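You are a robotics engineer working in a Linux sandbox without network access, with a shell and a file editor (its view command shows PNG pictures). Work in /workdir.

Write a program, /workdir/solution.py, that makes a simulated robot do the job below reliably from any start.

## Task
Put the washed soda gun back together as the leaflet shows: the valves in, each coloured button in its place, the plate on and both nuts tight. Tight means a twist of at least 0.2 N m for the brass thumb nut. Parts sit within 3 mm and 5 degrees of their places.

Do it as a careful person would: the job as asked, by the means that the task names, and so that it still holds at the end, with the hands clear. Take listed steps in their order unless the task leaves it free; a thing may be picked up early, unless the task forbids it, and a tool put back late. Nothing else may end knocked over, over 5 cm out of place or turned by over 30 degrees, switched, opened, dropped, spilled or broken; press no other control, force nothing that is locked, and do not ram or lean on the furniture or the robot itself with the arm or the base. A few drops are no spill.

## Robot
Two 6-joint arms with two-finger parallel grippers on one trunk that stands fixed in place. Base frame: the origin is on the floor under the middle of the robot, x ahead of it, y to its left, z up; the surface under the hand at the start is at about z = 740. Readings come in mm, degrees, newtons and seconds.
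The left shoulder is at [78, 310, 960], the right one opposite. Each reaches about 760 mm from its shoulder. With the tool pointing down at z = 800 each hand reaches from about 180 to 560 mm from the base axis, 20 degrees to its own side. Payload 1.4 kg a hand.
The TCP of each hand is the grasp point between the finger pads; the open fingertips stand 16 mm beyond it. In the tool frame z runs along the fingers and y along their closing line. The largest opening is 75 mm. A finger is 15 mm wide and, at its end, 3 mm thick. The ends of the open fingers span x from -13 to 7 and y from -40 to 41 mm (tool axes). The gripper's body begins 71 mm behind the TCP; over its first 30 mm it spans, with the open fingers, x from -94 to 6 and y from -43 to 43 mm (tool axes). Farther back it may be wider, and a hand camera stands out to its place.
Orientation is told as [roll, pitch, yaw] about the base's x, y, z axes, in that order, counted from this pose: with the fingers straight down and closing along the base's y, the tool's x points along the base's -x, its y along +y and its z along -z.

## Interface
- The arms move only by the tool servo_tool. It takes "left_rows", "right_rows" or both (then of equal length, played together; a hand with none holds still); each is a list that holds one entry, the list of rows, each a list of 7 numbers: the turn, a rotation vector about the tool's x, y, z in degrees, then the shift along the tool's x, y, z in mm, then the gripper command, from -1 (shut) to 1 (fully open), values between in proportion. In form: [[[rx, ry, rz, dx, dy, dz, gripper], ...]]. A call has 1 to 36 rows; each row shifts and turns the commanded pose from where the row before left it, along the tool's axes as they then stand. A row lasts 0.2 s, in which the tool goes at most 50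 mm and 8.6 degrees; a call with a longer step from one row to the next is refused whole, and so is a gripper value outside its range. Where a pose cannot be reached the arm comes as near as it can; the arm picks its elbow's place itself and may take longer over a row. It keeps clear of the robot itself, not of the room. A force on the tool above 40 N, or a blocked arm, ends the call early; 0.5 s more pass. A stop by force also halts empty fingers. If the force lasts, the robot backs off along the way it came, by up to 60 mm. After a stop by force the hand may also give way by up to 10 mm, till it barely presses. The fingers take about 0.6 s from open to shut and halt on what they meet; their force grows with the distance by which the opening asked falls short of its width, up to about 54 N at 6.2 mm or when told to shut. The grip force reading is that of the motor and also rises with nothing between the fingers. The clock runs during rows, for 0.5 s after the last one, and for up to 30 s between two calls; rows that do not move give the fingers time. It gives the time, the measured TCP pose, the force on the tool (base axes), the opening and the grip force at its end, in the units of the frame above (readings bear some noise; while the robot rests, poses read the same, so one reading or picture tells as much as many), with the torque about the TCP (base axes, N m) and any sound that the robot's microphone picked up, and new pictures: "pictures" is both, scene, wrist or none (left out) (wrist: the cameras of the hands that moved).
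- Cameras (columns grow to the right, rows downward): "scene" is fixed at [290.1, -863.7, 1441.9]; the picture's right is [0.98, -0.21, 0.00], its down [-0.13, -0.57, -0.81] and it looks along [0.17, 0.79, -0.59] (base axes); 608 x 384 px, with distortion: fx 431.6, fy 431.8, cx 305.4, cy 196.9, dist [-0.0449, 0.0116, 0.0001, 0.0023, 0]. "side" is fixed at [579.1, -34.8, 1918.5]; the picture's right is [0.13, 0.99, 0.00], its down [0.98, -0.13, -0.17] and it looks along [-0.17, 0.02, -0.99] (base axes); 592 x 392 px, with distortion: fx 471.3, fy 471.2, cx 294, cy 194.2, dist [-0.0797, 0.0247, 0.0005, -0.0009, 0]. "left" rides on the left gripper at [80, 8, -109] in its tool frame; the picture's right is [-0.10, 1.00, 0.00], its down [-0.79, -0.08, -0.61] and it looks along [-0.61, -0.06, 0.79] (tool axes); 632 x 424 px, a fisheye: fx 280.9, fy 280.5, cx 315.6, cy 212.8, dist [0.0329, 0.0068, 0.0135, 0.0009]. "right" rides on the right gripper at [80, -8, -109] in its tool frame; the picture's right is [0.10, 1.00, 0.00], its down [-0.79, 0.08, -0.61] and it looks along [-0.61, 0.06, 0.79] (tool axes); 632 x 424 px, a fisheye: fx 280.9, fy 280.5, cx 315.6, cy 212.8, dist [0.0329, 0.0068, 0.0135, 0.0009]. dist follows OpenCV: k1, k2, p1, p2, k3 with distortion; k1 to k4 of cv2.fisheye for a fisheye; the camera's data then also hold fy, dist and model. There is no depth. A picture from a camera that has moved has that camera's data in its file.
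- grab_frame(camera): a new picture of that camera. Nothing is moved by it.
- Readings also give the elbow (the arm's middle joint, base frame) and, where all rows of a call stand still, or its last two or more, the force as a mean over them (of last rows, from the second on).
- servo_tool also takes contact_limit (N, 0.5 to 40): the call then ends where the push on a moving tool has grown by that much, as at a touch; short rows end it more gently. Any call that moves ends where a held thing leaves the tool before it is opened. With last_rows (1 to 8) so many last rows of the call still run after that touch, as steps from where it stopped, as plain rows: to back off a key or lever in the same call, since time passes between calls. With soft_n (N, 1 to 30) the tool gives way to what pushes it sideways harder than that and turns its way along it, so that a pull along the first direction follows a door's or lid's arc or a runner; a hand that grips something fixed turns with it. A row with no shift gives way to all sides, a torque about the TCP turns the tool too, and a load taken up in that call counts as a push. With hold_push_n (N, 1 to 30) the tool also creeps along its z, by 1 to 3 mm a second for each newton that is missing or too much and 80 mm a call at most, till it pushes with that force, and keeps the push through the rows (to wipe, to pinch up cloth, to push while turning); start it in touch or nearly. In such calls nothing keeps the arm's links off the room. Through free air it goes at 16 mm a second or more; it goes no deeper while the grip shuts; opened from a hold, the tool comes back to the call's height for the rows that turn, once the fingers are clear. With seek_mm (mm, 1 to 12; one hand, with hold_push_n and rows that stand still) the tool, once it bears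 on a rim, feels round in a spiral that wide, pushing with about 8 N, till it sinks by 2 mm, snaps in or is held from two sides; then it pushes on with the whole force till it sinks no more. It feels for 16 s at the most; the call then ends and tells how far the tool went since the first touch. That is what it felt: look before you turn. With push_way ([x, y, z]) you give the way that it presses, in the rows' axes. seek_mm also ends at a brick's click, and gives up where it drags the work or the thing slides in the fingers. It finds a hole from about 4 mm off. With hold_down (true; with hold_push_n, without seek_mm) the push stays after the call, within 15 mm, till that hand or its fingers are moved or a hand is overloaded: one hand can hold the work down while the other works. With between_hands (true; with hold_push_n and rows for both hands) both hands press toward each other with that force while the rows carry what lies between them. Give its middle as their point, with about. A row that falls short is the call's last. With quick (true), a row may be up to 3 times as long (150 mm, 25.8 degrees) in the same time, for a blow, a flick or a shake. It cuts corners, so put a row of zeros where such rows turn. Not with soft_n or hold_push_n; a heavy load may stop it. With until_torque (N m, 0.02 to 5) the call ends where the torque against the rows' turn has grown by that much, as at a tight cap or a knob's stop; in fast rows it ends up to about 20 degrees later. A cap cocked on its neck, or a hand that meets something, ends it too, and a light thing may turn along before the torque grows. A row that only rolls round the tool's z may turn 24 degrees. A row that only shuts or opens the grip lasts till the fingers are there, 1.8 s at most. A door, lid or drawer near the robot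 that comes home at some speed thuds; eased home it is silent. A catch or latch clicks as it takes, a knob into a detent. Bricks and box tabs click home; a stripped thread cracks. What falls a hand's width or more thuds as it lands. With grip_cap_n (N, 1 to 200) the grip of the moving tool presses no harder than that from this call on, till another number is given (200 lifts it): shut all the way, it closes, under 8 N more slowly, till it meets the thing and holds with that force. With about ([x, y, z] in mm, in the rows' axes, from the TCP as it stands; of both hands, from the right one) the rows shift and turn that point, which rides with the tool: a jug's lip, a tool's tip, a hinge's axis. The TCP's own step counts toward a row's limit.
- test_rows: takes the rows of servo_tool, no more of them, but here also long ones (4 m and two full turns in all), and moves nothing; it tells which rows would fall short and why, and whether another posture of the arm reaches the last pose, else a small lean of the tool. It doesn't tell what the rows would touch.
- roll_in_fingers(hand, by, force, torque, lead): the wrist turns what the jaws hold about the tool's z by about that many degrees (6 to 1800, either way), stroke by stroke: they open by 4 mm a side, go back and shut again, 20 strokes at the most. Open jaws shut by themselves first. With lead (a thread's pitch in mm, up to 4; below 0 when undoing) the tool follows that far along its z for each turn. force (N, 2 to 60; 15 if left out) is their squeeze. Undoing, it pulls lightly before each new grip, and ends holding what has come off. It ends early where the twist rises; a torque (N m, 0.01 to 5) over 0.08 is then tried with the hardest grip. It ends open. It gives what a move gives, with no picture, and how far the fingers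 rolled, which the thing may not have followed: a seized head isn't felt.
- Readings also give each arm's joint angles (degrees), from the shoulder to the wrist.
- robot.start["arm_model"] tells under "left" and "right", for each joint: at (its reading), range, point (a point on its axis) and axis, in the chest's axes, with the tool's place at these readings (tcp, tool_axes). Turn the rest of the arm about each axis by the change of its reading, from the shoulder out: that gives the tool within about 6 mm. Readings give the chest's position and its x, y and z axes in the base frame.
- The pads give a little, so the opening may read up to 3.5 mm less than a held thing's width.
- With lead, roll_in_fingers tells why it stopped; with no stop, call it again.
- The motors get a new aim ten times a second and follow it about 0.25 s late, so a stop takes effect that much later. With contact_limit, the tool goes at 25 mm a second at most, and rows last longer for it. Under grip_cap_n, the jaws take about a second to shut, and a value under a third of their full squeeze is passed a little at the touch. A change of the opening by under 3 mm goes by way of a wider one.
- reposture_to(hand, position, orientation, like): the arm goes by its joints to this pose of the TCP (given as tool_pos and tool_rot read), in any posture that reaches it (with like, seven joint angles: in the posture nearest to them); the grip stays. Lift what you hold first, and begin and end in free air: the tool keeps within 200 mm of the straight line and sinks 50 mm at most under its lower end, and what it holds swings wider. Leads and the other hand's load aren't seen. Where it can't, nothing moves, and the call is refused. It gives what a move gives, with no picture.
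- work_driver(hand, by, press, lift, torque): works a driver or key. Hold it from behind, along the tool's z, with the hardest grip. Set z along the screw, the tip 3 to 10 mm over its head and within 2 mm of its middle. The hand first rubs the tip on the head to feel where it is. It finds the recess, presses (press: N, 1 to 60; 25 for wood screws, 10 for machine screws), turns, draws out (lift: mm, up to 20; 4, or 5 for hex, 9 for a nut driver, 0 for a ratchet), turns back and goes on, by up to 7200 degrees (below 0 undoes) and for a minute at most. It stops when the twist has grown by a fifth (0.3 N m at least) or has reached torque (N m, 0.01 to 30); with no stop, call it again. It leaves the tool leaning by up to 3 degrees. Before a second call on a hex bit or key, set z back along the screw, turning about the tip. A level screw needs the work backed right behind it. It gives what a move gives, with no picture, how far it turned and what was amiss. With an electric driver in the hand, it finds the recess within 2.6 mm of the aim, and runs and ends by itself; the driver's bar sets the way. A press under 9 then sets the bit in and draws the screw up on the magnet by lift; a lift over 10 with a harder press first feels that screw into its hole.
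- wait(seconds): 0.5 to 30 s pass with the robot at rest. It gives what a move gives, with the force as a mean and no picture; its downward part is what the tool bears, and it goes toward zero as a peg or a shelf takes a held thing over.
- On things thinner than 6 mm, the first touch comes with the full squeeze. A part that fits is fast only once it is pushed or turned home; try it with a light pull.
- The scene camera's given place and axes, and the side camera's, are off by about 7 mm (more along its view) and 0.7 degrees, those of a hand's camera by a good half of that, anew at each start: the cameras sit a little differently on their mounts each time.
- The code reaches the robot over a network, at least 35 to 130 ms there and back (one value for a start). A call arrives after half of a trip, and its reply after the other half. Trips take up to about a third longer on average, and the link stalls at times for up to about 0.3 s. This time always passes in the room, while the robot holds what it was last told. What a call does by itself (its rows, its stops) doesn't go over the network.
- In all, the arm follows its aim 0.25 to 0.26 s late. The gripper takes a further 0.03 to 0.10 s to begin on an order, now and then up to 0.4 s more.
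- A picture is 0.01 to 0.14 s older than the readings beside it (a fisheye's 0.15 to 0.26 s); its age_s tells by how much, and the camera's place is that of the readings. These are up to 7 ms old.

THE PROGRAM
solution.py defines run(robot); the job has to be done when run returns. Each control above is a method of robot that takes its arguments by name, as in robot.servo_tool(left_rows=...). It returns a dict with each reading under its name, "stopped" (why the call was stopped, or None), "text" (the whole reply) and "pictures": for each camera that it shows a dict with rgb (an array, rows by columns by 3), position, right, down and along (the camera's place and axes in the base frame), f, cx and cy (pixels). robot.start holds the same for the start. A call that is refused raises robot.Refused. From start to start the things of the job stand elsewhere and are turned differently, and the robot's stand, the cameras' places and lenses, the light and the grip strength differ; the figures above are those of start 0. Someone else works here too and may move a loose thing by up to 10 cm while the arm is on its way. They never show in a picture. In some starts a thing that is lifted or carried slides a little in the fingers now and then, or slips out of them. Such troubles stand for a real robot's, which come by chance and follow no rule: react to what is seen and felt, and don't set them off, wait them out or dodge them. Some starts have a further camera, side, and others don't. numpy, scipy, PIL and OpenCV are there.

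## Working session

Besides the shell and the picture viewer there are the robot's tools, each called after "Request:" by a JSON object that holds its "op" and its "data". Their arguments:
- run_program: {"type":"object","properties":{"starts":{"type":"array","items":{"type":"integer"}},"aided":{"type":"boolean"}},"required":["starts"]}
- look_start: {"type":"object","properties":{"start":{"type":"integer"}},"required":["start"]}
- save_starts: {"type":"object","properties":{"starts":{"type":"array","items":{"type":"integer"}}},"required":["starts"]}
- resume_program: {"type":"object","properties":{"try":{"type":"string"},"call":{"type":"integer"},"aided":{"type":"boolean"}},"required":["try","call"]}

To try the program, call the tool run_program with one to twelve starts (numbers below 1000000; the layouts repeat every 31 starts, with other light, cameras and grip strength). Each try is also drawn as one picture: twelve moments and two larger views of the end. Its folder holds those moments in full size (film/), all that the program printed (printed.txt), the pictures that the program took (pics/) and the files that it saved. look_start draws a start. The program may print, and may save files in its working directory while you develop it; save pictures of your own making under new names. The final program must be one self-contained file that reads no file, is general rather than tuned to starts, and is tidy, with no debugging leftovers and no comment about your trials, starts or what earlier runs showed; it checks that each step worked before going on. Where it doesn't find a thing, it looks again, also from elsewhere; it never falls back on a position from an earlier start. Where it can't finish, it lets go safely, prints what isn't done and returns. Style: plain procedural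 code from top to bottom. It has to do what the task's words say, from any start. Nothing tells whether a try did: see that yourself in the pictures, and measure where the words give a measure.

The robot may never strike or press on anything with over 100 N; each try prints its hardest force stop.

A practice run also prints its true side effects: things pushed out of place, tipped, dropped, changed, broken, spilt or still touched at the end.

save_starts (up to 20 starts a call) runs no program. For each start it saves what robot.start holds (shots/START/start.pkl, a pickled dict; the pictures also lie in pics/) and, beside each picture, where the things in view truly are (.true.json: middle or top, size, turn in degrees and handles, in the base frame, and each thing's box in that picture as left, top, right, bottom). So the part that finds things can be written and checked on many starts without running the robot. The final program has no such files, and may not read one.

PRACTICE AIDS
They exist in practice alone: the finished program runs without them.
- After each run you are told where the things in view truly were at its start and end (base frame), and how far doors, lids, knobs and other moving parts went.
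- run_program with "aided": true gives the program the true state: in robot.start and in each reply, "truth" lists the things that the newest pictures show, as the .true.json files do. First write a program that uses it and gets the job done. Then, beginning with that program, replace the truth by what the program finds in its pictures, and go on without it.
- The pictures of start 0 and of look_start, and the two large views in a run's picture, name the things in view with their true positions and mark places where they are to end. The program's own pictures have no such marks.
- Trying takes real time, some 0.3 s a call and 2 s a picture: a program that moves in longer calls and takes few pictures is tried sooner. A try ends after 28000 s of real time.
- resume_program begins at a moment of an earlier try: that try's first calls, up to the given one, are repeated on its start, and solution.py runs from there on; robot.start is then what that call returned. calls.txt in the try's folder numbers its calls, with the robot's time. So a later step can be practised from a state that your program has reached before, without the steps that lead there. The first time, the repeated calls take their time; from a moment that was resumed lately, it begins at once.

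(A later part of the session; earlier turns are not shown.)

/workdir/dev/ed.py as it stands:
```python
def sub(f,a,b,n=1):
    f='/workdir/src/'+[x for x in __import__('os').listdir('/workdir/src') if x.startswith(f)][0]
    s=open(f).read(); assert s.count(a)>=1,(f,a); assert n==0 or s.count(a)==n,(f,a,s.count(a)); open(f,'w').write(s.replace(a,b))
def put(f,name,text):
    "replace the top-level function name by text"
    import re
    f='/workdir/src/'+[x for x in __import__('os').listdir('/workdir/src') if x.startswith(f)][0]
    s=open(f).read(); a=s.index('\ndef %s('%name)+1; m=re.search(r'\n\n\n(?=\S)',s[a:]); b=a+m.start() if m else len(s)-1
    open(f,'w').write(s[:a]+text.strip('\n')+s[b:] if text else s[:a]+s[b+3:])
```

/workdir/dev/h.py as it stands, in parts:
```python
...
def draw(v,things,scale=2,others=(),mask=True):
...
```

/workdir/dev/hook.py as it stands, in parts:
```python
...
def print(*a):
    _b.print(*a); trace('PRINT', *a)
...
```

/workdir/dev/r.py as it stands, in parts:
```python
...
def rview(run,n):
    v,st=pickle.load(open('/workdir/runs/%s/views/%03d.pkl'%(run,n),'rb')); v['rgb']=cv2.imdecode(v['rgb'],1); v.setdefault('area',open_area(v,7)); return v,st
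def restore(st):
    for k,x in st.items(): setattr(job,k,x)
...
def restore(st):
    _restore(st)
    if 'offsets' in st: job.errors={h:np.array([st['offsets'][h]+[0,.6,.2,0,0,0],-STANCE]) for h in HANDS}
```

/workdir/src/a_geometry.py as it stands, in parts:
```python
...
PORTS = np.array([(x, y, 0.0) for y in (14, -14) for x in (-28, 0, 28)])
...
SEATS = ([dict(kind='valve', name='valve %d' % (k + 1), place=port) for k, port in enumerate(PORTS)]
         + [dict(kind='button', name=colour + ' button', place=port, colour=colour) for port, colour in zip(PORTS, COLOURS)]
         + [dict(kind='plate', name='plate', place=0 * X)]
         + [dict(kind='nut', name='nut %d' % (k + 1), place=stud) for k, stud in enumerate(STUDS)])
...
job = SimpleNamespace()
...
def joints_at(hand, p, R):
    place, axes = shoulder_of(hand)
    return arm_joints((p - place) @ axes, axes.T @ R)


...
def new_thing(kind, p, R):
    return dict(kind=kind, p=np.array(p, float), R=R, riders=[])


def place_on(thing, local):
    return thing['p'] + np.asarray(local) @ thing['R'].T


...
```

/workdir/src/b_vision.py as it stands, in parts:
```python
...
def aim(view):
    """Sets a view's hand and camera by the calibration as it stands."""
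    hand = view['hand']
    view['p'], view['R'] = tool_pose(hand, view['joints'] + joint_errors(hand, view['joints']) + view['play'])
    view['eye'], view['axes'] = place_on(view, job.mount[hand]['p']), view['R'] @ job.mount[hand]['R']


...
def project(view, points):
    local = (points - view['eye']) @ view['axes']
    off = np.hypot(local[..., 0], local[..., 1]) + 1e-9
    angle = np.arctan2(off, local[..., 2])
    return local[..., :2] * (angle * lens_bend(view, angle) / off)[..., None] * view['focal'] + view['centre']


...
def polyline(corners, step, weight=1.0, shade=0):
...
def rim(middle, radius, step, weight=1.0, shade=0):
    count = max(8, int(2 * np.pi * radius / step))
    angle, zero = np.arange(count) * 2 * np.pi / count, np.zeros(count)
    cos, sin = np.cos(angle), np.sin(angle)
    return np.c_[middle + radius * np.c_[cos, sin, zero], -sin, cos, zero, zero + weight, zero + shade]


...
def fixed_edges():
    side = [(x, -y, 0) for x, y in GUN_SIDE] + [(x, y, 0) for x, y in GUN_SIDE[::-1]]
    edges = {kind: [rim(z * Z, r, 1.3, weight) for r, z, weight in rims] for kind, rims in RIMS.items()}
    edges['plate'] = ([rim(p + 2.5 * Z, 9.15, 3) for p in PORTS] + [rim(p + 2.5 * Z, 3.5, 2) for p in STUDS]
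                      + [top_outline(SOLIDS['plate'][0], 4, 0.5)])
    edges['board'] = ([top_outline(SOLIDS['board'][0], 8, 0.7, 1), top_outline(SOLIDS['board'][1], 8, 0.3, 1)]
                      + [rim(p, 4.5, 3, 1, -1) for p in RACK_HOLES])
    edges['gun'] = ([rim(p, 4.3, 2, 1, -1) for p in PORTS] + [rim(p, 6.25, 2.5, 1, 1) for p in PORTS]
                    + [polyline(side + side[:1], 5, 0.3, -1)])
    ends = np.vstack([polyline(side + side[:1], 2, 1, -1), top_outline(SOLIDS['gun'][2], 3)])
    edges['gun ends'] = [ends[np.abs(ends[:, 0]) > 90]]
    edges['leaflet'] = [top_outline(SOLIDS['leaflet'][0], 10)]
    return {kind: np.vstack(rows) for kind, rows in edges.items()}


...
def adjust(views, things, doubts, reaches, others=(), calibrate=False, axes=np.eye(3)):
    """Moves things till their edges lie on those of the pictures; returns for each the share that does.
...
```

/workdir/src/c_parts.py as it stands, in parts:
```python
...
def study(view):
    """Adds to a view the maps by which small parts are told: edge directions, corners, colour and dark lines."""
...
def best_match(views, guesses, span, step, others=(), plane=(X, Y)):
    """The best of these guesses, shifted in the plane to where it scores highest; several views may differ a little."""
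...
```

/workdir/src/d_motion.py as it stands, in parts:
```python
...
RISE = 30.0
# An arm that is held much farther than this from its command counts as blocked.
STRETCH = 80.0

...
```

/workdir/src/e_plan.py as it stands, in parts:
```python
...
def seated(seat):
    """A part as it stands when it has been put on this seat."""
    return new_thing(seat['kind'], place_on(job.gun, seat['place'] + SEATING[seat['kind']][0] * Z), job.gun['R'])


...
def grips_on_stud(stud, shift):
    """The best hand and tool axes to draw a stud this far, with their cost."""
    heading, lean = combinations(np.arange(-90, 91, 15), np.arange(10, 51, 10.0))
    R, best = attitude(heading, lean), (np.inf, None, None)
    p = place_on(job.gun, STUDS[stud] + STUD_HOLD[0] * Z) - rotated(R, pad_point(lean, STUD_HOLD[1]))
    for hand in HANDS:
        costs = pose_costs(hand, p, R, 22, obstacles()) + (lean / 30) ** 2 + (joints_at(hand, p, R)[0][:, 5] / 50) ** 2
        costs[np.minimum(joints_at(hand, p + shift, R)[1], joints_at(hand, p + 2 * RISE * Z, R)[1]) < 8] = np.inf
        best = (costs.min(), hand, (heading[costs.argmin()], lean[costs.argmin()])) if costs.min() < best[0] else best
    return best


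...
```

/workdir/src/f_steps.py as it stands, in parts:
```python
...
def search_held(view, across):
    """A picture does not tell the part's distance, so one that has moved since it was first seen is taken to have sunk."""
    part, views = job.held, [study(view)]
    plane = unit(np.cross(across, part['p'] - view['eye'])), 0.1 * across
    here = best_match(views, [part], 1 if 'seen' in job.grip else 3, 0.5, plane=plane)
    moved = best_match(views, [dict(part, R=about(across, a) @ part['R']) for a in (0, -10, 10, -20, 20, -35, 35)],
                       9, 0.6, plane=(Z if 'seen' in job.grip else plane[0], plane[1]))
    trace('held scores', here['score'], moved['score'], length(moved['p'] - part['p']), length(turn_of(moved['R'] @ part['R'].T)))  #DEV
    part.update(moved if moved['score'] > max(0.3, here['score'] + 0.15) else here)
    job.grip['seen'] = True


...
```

View /workdir/v/a.png

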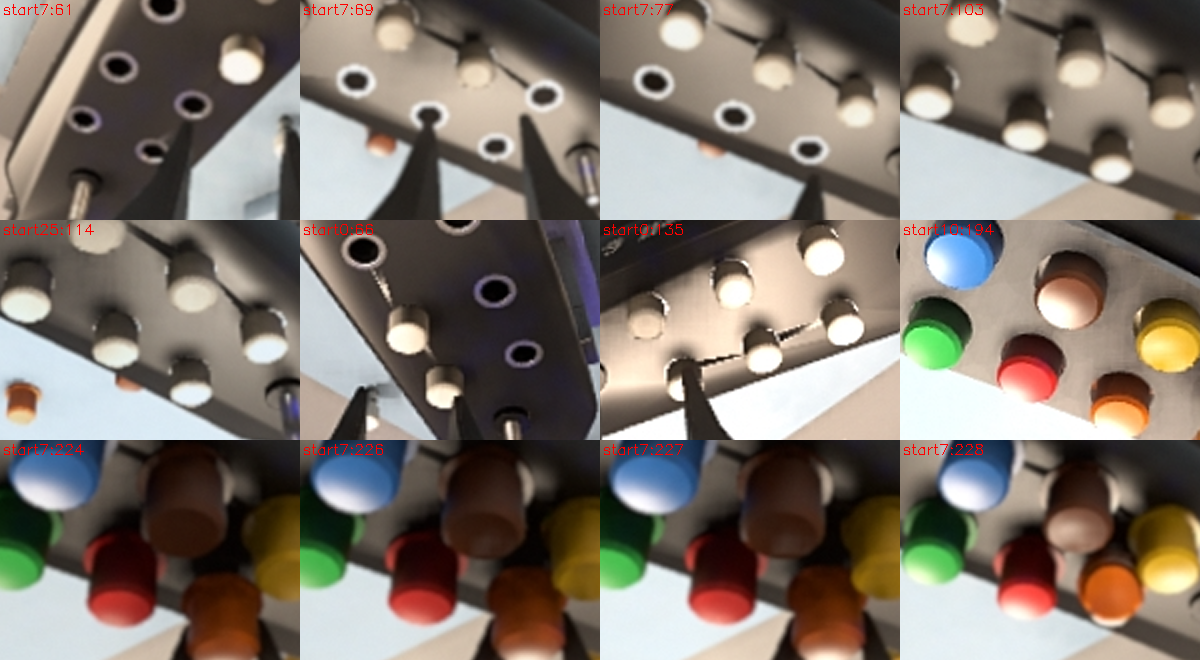

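```bash
cd /workdir && grep -h -A1 "held scores" runs/026_start*/log.txt runs/030_start*/log.txt | grep -v "^--" | paste - - | sed 's/  */ /g' | awk '{m=($4>$5)?$4:$5; if (m<0.33 || $5>$4+0.15) print}' | cut -c1-250 | sed 's/held scores//; s/moved.*at//' | head -40; grep -h "held scores" runs/026_start*/log.txt runs/030_start*/log.txt | wc -l
```

```text
192/62  0.28 0.32 0.0 10.0	192/62 held [ 0.38 -0.05 15.78] axis [-0.16 -0. -0.99]  [307.48 -20.38 793.49] ('green ', [301.0, -24.0, 793.0], 'tilt', 0, 'yaw', 55.0)
536/90  0.16 0.55 5.47 20.0	536/90 held [-0.09 -0.81 18.9 ] axis [-0.47 0. -0.88]  [376.18 321.5 791.66] ('gun va', [378.0, 314.0, 755.0], 'tilt', 83, 'yaw', -7.0)
785/138  0.16 0.21 3.13 0.0	785/138 held [ 3.08 -0.19 15.27] axis [-0.84 -0. -0.54]  [ 500.7 -190.76 793.46] ('blue g', [492.0, -197.0, 794.0], 'tilt', 96, 'yaw', 26.0)
813/139  0.28 0.32 0.66 10.0	813/139 held [ 1.06 0.04 14.91] axis [-0.39 -0. -0.92]  [455.57 54.26 890.28] ('blue g', [451.0, 52.0, 889.0], 'tilt', 1, 'yaw', 81.0)
840/141  0.17 0.17 0.6 0.0	840/141 held [ 0.11 0.05 13.94] axis [-0.24 -0. -0.97]  [ 324.78 -204.97 794.45] ('brown ', [315.0, -206.0, 795.0], 'tilt', 0, 'yaw', 45.0)
844/142  0.14 0.16 0.73 10.0	844/142 held [-0.27 -0. 13.9 ] axis [-0.23 -0. -0.97]  [445.89 24.11 887.11] ('brown ', [442.0, 21.0, 886.0], 'tilt', 1, 'yaw', 64.0)
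880/143  0.2 0.24 1.5 10.0	880/143 held [-2.69 0.4 12.4 ] axis [-0.25 0. -0.97]  [ 564.51 -225.9 791.57] ('yellow', [554.0, -230.0, 791.0], 'tilt', 2, 'yaw', 124.0)
884/143  0.15 0.27 0.9 10.0	884/143 held [-3.06 0.44 12.32] axis [-0.26 -0. -0.97]  [435.04 0.93 888.57] ('yellow', [429.0, -2.0, 888.0], 'tilt', 4, 'yaw', 156.0)
919/145  0.24 0.28 0.3 10.0	919/145 held [ 1.58 -0.1 14.56] axis [-0.32 0. -0.95]  [426.44 62.09 885.19] ('green ', [423.0, 59.0, 884.0], 'tilt', 1, 'yaw', 59.0)
1000/149  0.25 0.28 0.62 10.0	1000/149 held [ 0.63 -0.04 14.2 ] axis [-0.24 0. -0.97]  [410.12 9.7 886.68] ('orange', [405.0, 8.0, 886.0], 'tilt', 2, 'yaw', 54.0)
454/66  0.26 0.28 0.3 10.0	454/66 held [ 0.01 0.07 15.05] axis [-0.24 0. -0.97]  [409.01 18.44 888.87] ('blue g', [410.0, 14.0, 888.0], 'tilt', 1, 'yaw', 29.0)
483/67  0.15 0.16 1.22 0.0	483/67 held [ 0.03 -0.23 14.97] axis [-0.48 -0. -0.88]  [609.07 -61.78 792.07] ('brown ', [609.0, -65.0, 791.0], 'tilt', 5, 'yaw', 33.0)
486/68  0.21 0.21 0.64 0.0	486/68 held [ 0.15 -0.16 15.07] axis [-0.46 -0. -0.89]  [433.02 24.1 890.37] ('brown ', [434.0, 19.0, 889.0], 'tilt', 4, 'yaw', 56.0)
562/72  0.16 0.18 0.18 10.0	562/72 held [-1.93 0.11 13.12] axis [-0.17 0. -0.99]  [ 486.32 -333.87 783.52] ('green ', [486.0, -336.0, 784.0], 'tilt', 1, 'yaw', 25.0)
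566/73  0.06 0.12 1.09 10.0	566/73 held [-2.06 0.23 13.13] axis [-0.16 0. -0.99]  [412.44 -9.98 888.55] ('green ', [414.0, -15.0, 888.0], 'tilt', 1, 'yaw', 61.0)
596/75  0.27 0.31 1.04 10.0	596/75 held [-0.48 -0.17 16.93] axis [-0.23 -0. -0.97]  [442.72 -1.21 888.11] ('red gu', [443.0, -6.0, 888.0], 'tilt', 1, 'yaw', -105.0)
636/77  0.27 0.3 1.32 10.0	636/77 held [ 0.11 0.27 12.42] axis [-0.33 0. -0.94]  [ 609.33 -230.8 792.83] ('orange', [609.0, -234.0, 793.0], 'tilt', 1, 'yaw', 76.0)
640/77  0.2 0.26 1.09 10.0	640/77 held [-0. 0.17 12.39] axis [-0.32 0. -0.95]  [467.09 5.8 891.15] ('orange', [468.0, 2.0, 891.0], 'tilt', 1, 'yaw', 104.0)
449/70  0.29 0.3 0.93 10.0	449/70 held [ 0.47 -0.01 14.81] axis [-0.24 0. -0.97]  [409.93 38.68 887.44] ('blue g', [413.0, 43.0, 887.0], 'tilt', 1, 'yaw', 147.0)
731/122  0.26 0.29 1.81 35.0	731/122 held [ 0.42 0.2 13.59] axis [-0.16 -0. -0.99]  [ 333.78 -257.58 794.81] ('green ', [339.0, -253.0, 795.0], 'tilt', 1, 'yaw', -27.0)
735/123  0.21 0.26 0.9 10.0	735/123 held [ 0.39 -0.02 13.68] axis [-0.16 0. -0.99]  [409.55 9.1 886.7 ] ('green ', [413.0, 14.0, 886.0], 'tilt', 1, 'yaw', 22.0)
762/125  0.25 0.28 0.94 20.0	762/125 held [ 1.05 -0.1 13.99] axis [-0.24 0. -0.97]  [434.61 6.21 885.14] ('red gu', [438.0, 10.0, 885.0], 'tilt', 1, 'yaw', -40.0)
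733/138  0.27 0.32 3.0 35.0	733/138 held [ 2.06 0.24 16.88] axis [-0.16 0. -0.99]  [421.15 -37.38 890.84] ('blue g', [434.0, -33.0, 891.0], 'tilt', 1, 'yaw', -163.0)
758/140  0.24 0.27 0.73 10.0	758/140 held [ 1.09 0.19 16.91] axis [-0.16 0. -0.99]  [ 390.68 -299.58 785.17] ('brown ', [411.0, -292.0, 785.0], 'tilt', 1, 'yaw', -5.0)
762/141  0.12 0.17 0.67 10.0	762/141 held [ 1.15 0.01 17.08] axis [-0.15 0. -0.99]  [418.72 -10.06 889.32] ('brown ', [430.0, -4.0, 887.0], 'tilt', 0, 'yaw', -33.0)
964/157  0.31 0.32 0.63 10.0	964/157 held [ 0.52 0.16 14.66] axis [-0.24 0. -0.97]  [ 343.21 -333.13 785.55] ('green ', [364.0, -326.0, 786.0], 'tilt', 0, 'yaw', -82.0)
968/158  0.3 0.32 0.6 10.0	968/158 held [ 0.56 0.17 14.72] axis [-0.23 0. -0.97]  [448.78 -40.28 890.42] ('green ', [461.0, -34.0, 890.0], 'tilt', 1, 'yaw', -39.0)
996/160  0.25 0.29 0.18 10.0	996/160 held [-0.4 0.17 14.77] axis [-0.16 -0. -0.99]  [445.81 -16.89 890.24] ('red gu', [456.0, -10.0, 890.0], 'tilt', 1, 'yaw', -118.0)
1065/162  0.25 0.29 0.6 10.0	1065/162 held [-2.17 -0.35 18.61] axis [ 0.36 0. -0.93]  [196.39 131.33 782.84] ('orange', [203.0, 133.0, 783.0], 'tilt', 1, 'yaw', -118.0)
1070/162  0.2 0.22 3.13 10.0	1070/162 held [-2.17 -0.51 18.65] axis [ 0.37 0. -0.93]  [453.28 14.48 891.61] ('orange', [462.0, 22.0, 891.0], 'tilt', 4, 'yaw', -11.0)
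445/91  0.28 0.31 4.2 35.0	445/91 held [ 0.51 0.24 15.47] axis [-0.16 -0. -0.99]  [382.25 0.8 887.63] ('blue g', [393.0, -3.0, 888.0], 'tilt', 1, 'yaw', 135.0)
631/161  0.24 0.25 3.13 0.0	631/161 held [-1.47 -0.51 13.75] axis [-0.17 -0. -0.99]  [ 263.95 -152.41 785.47] ('brown ', [280.0, -152.0, 782.0], 'tilt', 4, 'yaw', -94.0)
636/162  0.14 0.15 0.9 10.0	636/162 held [-1.31 -0.58 13.77] axis [-0.17 -0. -0.99]  [409.78 -0.06 887.25] ('brown ', [420.0, -4.0, 889.0], 'tilt', 4, 'yaw', 24.0)
835/191  0.21 0.37 0.9 10.0	835/191 held [-2.14 -0.73 16.34] axis [-0.88 -0. -0.48]  [ 468.15 -283.04 789.5 ] ('yellow', [476.0, -292.0, 788.0], 'tilt', 96, 'yaw', -3.0)
586/144  0.37 0.53 0.89 10.0	586/144 held [ 1.65 -0.61 24.04] axis [-0.46 0. -0.89]  [612.77 337.87 788.1 ] ('gun va', [609.0, 339.0, 788.0], 'tilt', 45, 'yaw', 26.0)
666/149  0.27 0.3 0.06 10.0	666/149 held [ 2.83 0.23 15.3 ] axis [-0.14 -0. -0.99]  [433.16 -16.38 889.13] ('brown ', [433.0, -16.0, 889.0], 'tilt', 1, 'yaw', -63.0)
158/41  0.3 0.32 0.06 10.0	158/41 held [-0.2 0.28 15.15] axis [-0.25 -0. -0.97]  [397.3 -40.09 793.47] ('orange', [386.0, -42.0, 794.0], 'tilt', 1, 'yaw', -35.0)
201/44  0.26 0.28 0.6 10.0	201/44 held [ 0.33 0.21 13.59] axis [-0.16 0. -0.99]  [ 322.65 -127.1 785.92] ('brown ', [313.0, -128.0, 785.0], 'tilt', 1, 'yaw', 167.0)
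580/170  0.26 0.28 0.77 10.0	580/170 held [ 2.33 0.12 16.76] axis [-0.23 0. -0.97]  [441.03 34.59 891.69] ('brown ', [428.0, 26.0, 891.0], 'tilt', 1, 'yaw', -26.0)
298/59  0.29 0.27 1.8 0.0	298/59 held [ 2.66 0.2 16.7 ] axis [-0.56 -0. -0.83]  [632.17 -97.82 776.57] ('brown ', [641.0, -97.0, 777.0], 'tilt', 0, 'yaw', -41.0)
258
```

```bash
cd /workdir/dev && python - <<'EOF'
from ed import *
sub('b','''    edges['gun'] = ([rim(p, 4.3, 2, 1, -1) for p in PORTS] + [rim(p, 6.25, 2.5, 1, 1) for p in PORTS]
                    + [polyline(side + side[:1], 5, 0.3, -1)])
''','''    edges['port'] = [rim(0 * Z, 4.3, 2, 1, -1), rim(0 * Z, 6.25, 2.5, 1, 1)]
    edges['gun'] = [rows + np.r_[p, [0] * 5] for p in PORTS for rows in edges['port']] + [polyline(side + side[:1], 5, 0.3, -1)]
''')
put('f','presence','''
def presence(views, part, seat):
    """How clearly views show a part on a seat: over 0 if it is there, under 0 if it is not."""
    gun = dict(job.gun, riders=[one for one in job.gun['riders'] if one is not part])
    if seat['kind'] == 'plate':
        return adjust(views, [dict(part)], 0.2, (2, 1.5), [gun])[0] - 0.25
    score = best_match([study(view) for view in views], [part], 1.5, 0.75, [gun, *gun['riders']])['score']
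    if seat['kind'] == 'valve':
        return score + 0.15 - adjust(views, [new_thing('port', place_on(gun, seat['place']), gun['R'])], 0.4, (2, 1.5), [gun])[0]
    return score - 0.08
''')
sub('d','STRETCH = 80.0','STRETCH = 74.0')
sub('e',"joints_at(hand, p + 2 * RISE * Z, R)[1]) < 8] = np.inf","joints_at(hand, p + 2 * RISE * Z, R)[1]) < 14] = np.inf")
EOF
cat > u2.py <<'EOF'
from r import *
import re
for run in sys.argv[1:]:
    last=0
    for l in open('/workdir/runs/%s/log.txt'%run):
        m=re.search(r'  view (\d+)',l)
        if m: last=int(m.group(1))
        if ' seated ' in l or 'fit gun' in l and last>50:
            try: v,st=rview(run,last); st2=rview(run,last+1)[1]
            except Exception: continue
            restore(st2); aim(v); gun=job.gun; V=[v]
            if 'fit gun' in l: V.append(rview(run,last-1)[0]); aim(V[1])
            if not gun['riders']: continue
            taken=[(r['kind'],tuple(r['seat']['place'])) for r in gun['riders']]
            part=gun['riders'][-1]
            nxt=[s for s in SEATS if (s['kind'],tuple(s['place'])) not in taken]
            neg=[presence(V,seated(s),s) for s in nxt if s['kind']==nxt[0]['kind']]
            pos=[presence(V,p,p['seat']) for p in gun['riders'] if p is part or len(V)>1 and (p['kind']==part['kind'] or p['kind']!='valve')]
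            print(run[4:],last,len(V),part['kind'],np.array(pos),'neg',nxt and nxt[0]['kind'],np.array(neg),flush=True)
EOF
(python u2.py 026_start7 026_start10 026_start3 026_start24 > /tmp/a.txt 2>&1 & python u2.py 026_start23 026_start25 026_start0 > /tmp/b.txt 2>&1; wait; cat /tmp/a.txt /tmp/b.txt | sed 's/  */ /g; s/start//' | awk '{printf "%s | ", $0} NR%2==0 {print ""}')
```

```text
7 61 1 valve [0.43] neg valve [0.26 0.18 0.2 0.24 0.37] | 7 69 1 valve [0.21] neg valve [ 0.3 -0.01 0.12 0.21] | 
7 77 1 valve [0.48] neg valve [0.05 0.06 0.11] | 7 85 1 valve [0.43] neg valve [-0. 0.12] | 
7 94 1 valve [0.52] neg valve [0.07] | 7 103 1 valve [0.41] neg button [-0.42 -0.27 -0.29 -0.44 -0.47 -0.44] | 
7 113 1 button [0.63] neg button [-0.17 -0.18 -0.18 -0.22 -0.25] | 7 122 1 button [0.55] neg button [-0.18 -0.14 -0.18 -0.23] | 
7 124 2 button [ 0.02 -0.05] neg button [-0.32 -0.44 -0.55 -0.52] | 7 178 1 button [0.55] neg button [-0.11 -0.15 -0.22] | 
7 200 1 button [0.63] neg button [-0.19 -0.1 ] | 7 214 1 button [0.64] neg button [-0.25] | 
7 228 1 button [-0.08] neg plate [-0.11] | 7 268 2 button [ 0.31 0.16 0.11 0.23 0.23 -0.31] neg plate [-0.08] | 
7 320 2 button [ 0.34 0.08 0.06 0.25 0.25 -0.35] neg plate [-0.08] | 10 52 1 valve [0.41] neg valve [0.24 0.3 0.2 0.09 0.15] | 
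10 60 1 valve [0.42] neg valve [0.26 0.04 0.09 0.09] | 10 69 1 valve [0.55] neg valve [0.01 0.09 0.1 ] | 
10 77 1 valve [0.39] neg valve [0.25 0.15] | 10 85 1 valve [0.44] neg valve [0.18] | 
10 94 1 valve [0.43] neg button [-0.41 -0.28 -0.27 -0.47 -0.44 -0.42] | 10 102 1 button [0.61] neg button [-0.23 -0.19 -0.2 -0.16 -0.22] | 
10 110 1 button [0.35] neg button [-0.36 -0.25 -0.15 -0.28] | 10 121 1 button [0.51] neg button [-0.12 -0.16 -0.21] | 
10 133 1 button [0.53] neg button [-0.27 -0.15] | 10 141 1 button [0.49] neg button [-0.3] | 
10 154 1 button [0.43] neg plate [-0.09] | 10 162 1 plate [0.1] neg nut [-0.33 -0.25] | 
10 170 1 nut [0.53] neg nut [-0.08] | 10 194 1 nut [0.08] neg [] [] | 
24 46 1 valve [0.25] neg valve [0.23 0.27 0.16 0.13 0.15] | 24 54 1 valve [0.23] neg valve [0.23 0.04 0.13 0.17] | 
24 62 1 valve [0.58] neg valve [0.07 0.1 0.04] | 24 71 1 valve [0.34] neg valve [0.26 0.18] | 
24 80 1 valve [0.23] neg valve [0.03] | 24 90 1 valve [0.15] neg button [-0.35 -0.29 -0.32 -0.42 -0.44 -0.4 ] | 
24 98 1 button [0.6] neg button [-0.22 -0.12 -0.14 -0.21 -0.25] | 24 100 2 button [0.47] neg button [-0.34 -0.33 -0.28 -0.37 -0.35] | 
24 129 1 button [0.13] neg button [-0.23 -0.48 -0.48 -0.12] | 24 132 2 button [0.37 0.16] neg button [-0.3 -0.33 -0.35 -0.36] | 
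24 142 2 button [0.35 0.2 ] neg button [-0.35 -0.36 -0.43 -0.33] | 23 107 1 valve [0.57] neg valve [0.18 0.14 0.16 0.26 0.15] | 
23 115 1 valve [0.43] neg valve [0.14 0.17 0.21 0.18] | 23 123 1 valve [0.41] neg valve [0.1 0.18 0.12] | 
23 131 1 valve [0.39] neg valve [0.06 0.06] | 23 139 1 valve [0.56] neg valve [0.11] | 
23 147 1 valve [0.54] neg button [-0.25 -0.27 -0.36 -0.36 -0.38 -0.5 ] | 23 155 1 button [0.67] neg button [-0.22 -0.21 -0.28 -0.28 -0.08] | 
23 163 1 button [0.55] neg button [-0.18 -0.31 -0.23 -0.26] | 23 167 2 button [0.54 0.39] neg button [-0.24 -0.2 -0.29 -0.3 ] | 
23 193 1 button [0.45] neg button [-0.34 -0.29 -0.43] | 23 202 1 button [0.45] neg button [-0.21 -0.26] | 
23 210 1 button [0.34] neg button [-0.2] | 23 221 1 button [0.61] neg plate [0.23] | 
23 224 2 button [0.45 0.18 0.24 0.4 0.22 0.17] neg plate [-0.] | 23 230 2 button [0.42 0.15 0.27 0.4 0.22 0.2 ] neg plate [-0.01] | 
25 58 1 valve [0.42] neg valve [0.28 0.19 0.14 0.06 0.09] | 25 66 1 valve [0.47] neg valve [0.19 0.1 0.17 0.1 ] | 
25 74 1 valve [0.6] neg valve [0.08 0.15 0.09] | 25 90 1 valve [0.51] neg valve [0.1 0.13] | 
25 106 1 valve [0.46] neg valve [0.13] | 25 114 1 valve [0.19] neg button [-0.36 -0.29 -0.22 -0.4 -0.44 -0.42] | 
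25 123 1 button [0.53] neg button [-0.21 -0.2 -0.19 -0.26 -0.26] | 25 131 1 button [0.42] neg button [-0.18 -0.19 -0.17 -0.24] | 
25 140 1 button [0.52] neg button [-0.19 -0.21 -0.2 ] | 25 149 1 button [0.4] neg button [-0.17 -0.2 ] | 
25 157 1 button [0.14] neg button [-0.3] | 25 165 1 button [0.45] neg plate [-0.07] | 
25 173 1 plate [0.15] neg nut [-0.34 -0.25] | 25 181 1 nut [0.56] neg nut [-0.31] | 
25 192 1 nut [0.46] neg [] [] | 0 57 1 valve [0.45] neg valve [0.04 0.11 0.01 0.13 0.19] | 
0 66 1 valve [0.15] neg valve [0.23 0.23 0.24 0.21] | 0 83 1 valve [0.49] neg valve [0.12 0.07 0.21] | 
0 92 1 valve [0.44] neg valve [0.21 0.22] | 0 101 1 valve [0.48] neg valve [0.24] | 
0 114 2 valve [0.31 0.32 0.29 0.37 0.43] neg valve [0.15] | 0 135 1 valve [0.24] neg button [-0.57 -0.71 -0.64 -0.36 -0.41 -0.45] | 
0 146 2 valve [0.22 0.23 0.32 0.27 0.38 0.41] neg button [-0.43 -0.46 -0.49 -0.28 -0.3 -0.34] | 0 164 1 button [0.41] neg button [-0.33 -0.27 -0.23 -0.31 -0.3 ] | 
0 173 1 button [0.28] neg button [-0.19 -0.22 -0.28 -0.31] | 0 184 1 button [0.52] neg button [-0.31 -0.16 -0.25] | 
0 194 1 button [0.39] neg button [-0.33 -0.25] | 0 203 1 button [0.22] neg button [-0.34] | 
0 214 1 button [0.43] neg plate [-0.09] | 0 280 2 button [0.19 0.16 0.23 0.12 0.23 0.33] neg plate [-0.07] | 
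0 311 1 plate [0.16] neg nut [-0.29 -0.27] | 0 323 1 nut [0.14] neg nut [-0.37] | 
0 332 2 nut [0.11 0.15 0. 0.14 0.17 0.14 0.01 0.15] neg nut [-0.41] | 0 344 2 nut [ 0.13 0.15 0.02 0.16 0.17 0.19 -0.03 0.13] neg nut [-0.41] | 
```

```bash
cd /workdir/dev && cat > /tmp/t.py <<'EOF'
import sys; sys.path.insert(0,'/workdir/dev')
from r import *
run='026_start7'; v,st=rview(run,61); restore(rview(run,62)[1]); aim(v); gun=job.gun
for p in PORTS:
    t=new_thing('port',place_on(gun,p),gun['R']); print(adjust([v],[t],0.4,(2,1.5),[gun]), adjust([v],[t],2,(5,3,2,1.5),[gun]), (t['p']-place_on(gun,p))@gun['R'])
im=draw(v,[gun],3,mask=False); x,y=(project(v,gun['p'])*3).astype(int); cv2.imwrite('/workdir/v/a.png',im[max(0,y-200):y+200,x-250:x+250])
EOF
rm -f ../v/a.png; python /tmp/t.py
```

```text
[0.2] [0.46] [-1.31 -0.73 -0.91]
[0.04] [0.64] [-1.44 -0.65 -1.56]
[0.01] [0.26] [-1.46 -0.37 -1.6 ]
[0.06] [0.76] [-1.55 -0.61 -1.56]
[0.03] [0.72] [-1.7  -0.56 -1.76]
[0.01] [0.47] [-1.71 -0.46 -2.06]
```

View /workdir/v/a.png

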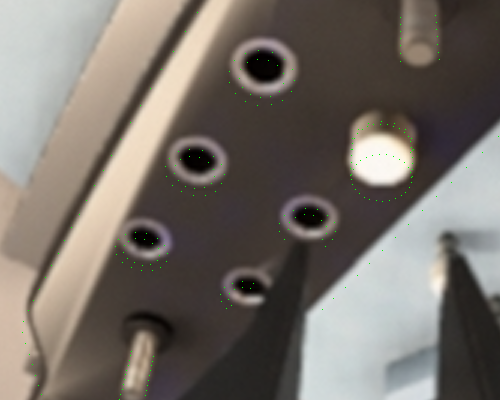

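```bash
cd /workdir/dev && sed -i "s/            if not gun\['riders'\]: continue/            if not gun['riders']: continue\n            adjust(V,[gun],[4,4,2,.7,.7,2],(14,10,7,5,3.5,2.5,2,1.5))/; s/print(run\[4:\],last,len(V),part\['kind'\],np.array(pos),'neg',nxt and nxt\[0\]\['kind'\],np.array(neg),flush=True)/print(len(V),part['kind'],'+',*pos);nxt and print(len(V),nxt[0]['kind'],'-',*neg)/" u2.py && (python u2.py 026_start7 026_start10 026_start3 026_start24 > /tmp/a.txt 2>&1 & python u2.py 026_start23 026_start25 026_start0 026_start12 > /tmp/b.txt 2>&1; wait; cat /tmp/a.txt /tmp/b.txt | python -c "
import sys,collections,numpy as np
D=collections.defaultdict(list)
for l in sys.stdin:
    w=l.split(); D[tuple(w[:3])]+=map(float,w[3:])
for k in sorted(D): a=np.sort(D[k]).round(2); print(k,len(a),a[:5],np.median(a),a[-5:])")
```

```text
('1', 'button', '+') 38 [0.13 0.21 0.32 0.33 0.35] 0.6 [0.7  0.7  0.7  0.71 0.73]
('1', 'button', '-') 141 [-0.57 -0.5  -0.48 -0.43 -0.43] -0.25 [-0.09 -0.09 -0.09 -0.09 -0.08]
('1', 'nut', '+') 7 [0.47 0.48 0.56 0.58 0.6 ] 0.58 [0.56 0.58 0.6  0.6  0.61]
('1', 'nut', '-') 12 [-0.39 -0.39 -0.35 -0.35 -0.34] -0.305 [-0.26 -0.26 -0.25 -0.24 -0.08]
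('1', 'plate', '+') 4 [0.43 0.44 0.5  0.52] 0.47 [0.43 0.44 0.5  0.52]
('1', 'plate', '-') 6 [-0.11 -0.09 -0.09 -0.07 -0.02] -0.08 [-0.09 -0.09 -0.07 -0.02  0.21]
('1', 'valve', '+') 42 [0.17 0.27 0.3  0.31 0.32] 0.54 [0.62 0.62 0.62 0.63 0.65]
('1', 'valve', '-') 105 [-0.68 -0.64 -0.62 -0.62 -0.62] -0.42 [-0.14  0.15  0.15  0.15  0.15]
('2', 'button', '+') 46 [-0.37 -0.24  0.11  0.12  0.27] 0.52 [0.65 0.66 0.67 0.68 0.71]
('2', 'button', '-') 32 [-0.57 -0.49 -0.43 -0.4  -0.4 ] -0.31 [-0.24 -0.22 -0.21 -0.18 -0.18]
('2', 'nut', '+') 16 [0.25 0.29 0.3  0.36 0.4 ] 0.42 [0.45 0.45 0.45 0.58 0.61]
('2', 'nut', '-') 2 [-0.37 -0.37] -0.37 [-0.37 -0.37]
('2', 'plate', '-') 6 [-0.07 -0.06 -0.06 -0.02  0.03] -0.04 [-0.06 -0.06 -0.02  0.03  0.04]
('2', 'valve', '+') 11 [0.4  0.48 0.53 0.54 0.54] 0.55 [0.58 0.59 0.59 0.59 0.63]
('2', 'valve', '-') 1 [-0.53] -0.53 [-0.53]
```

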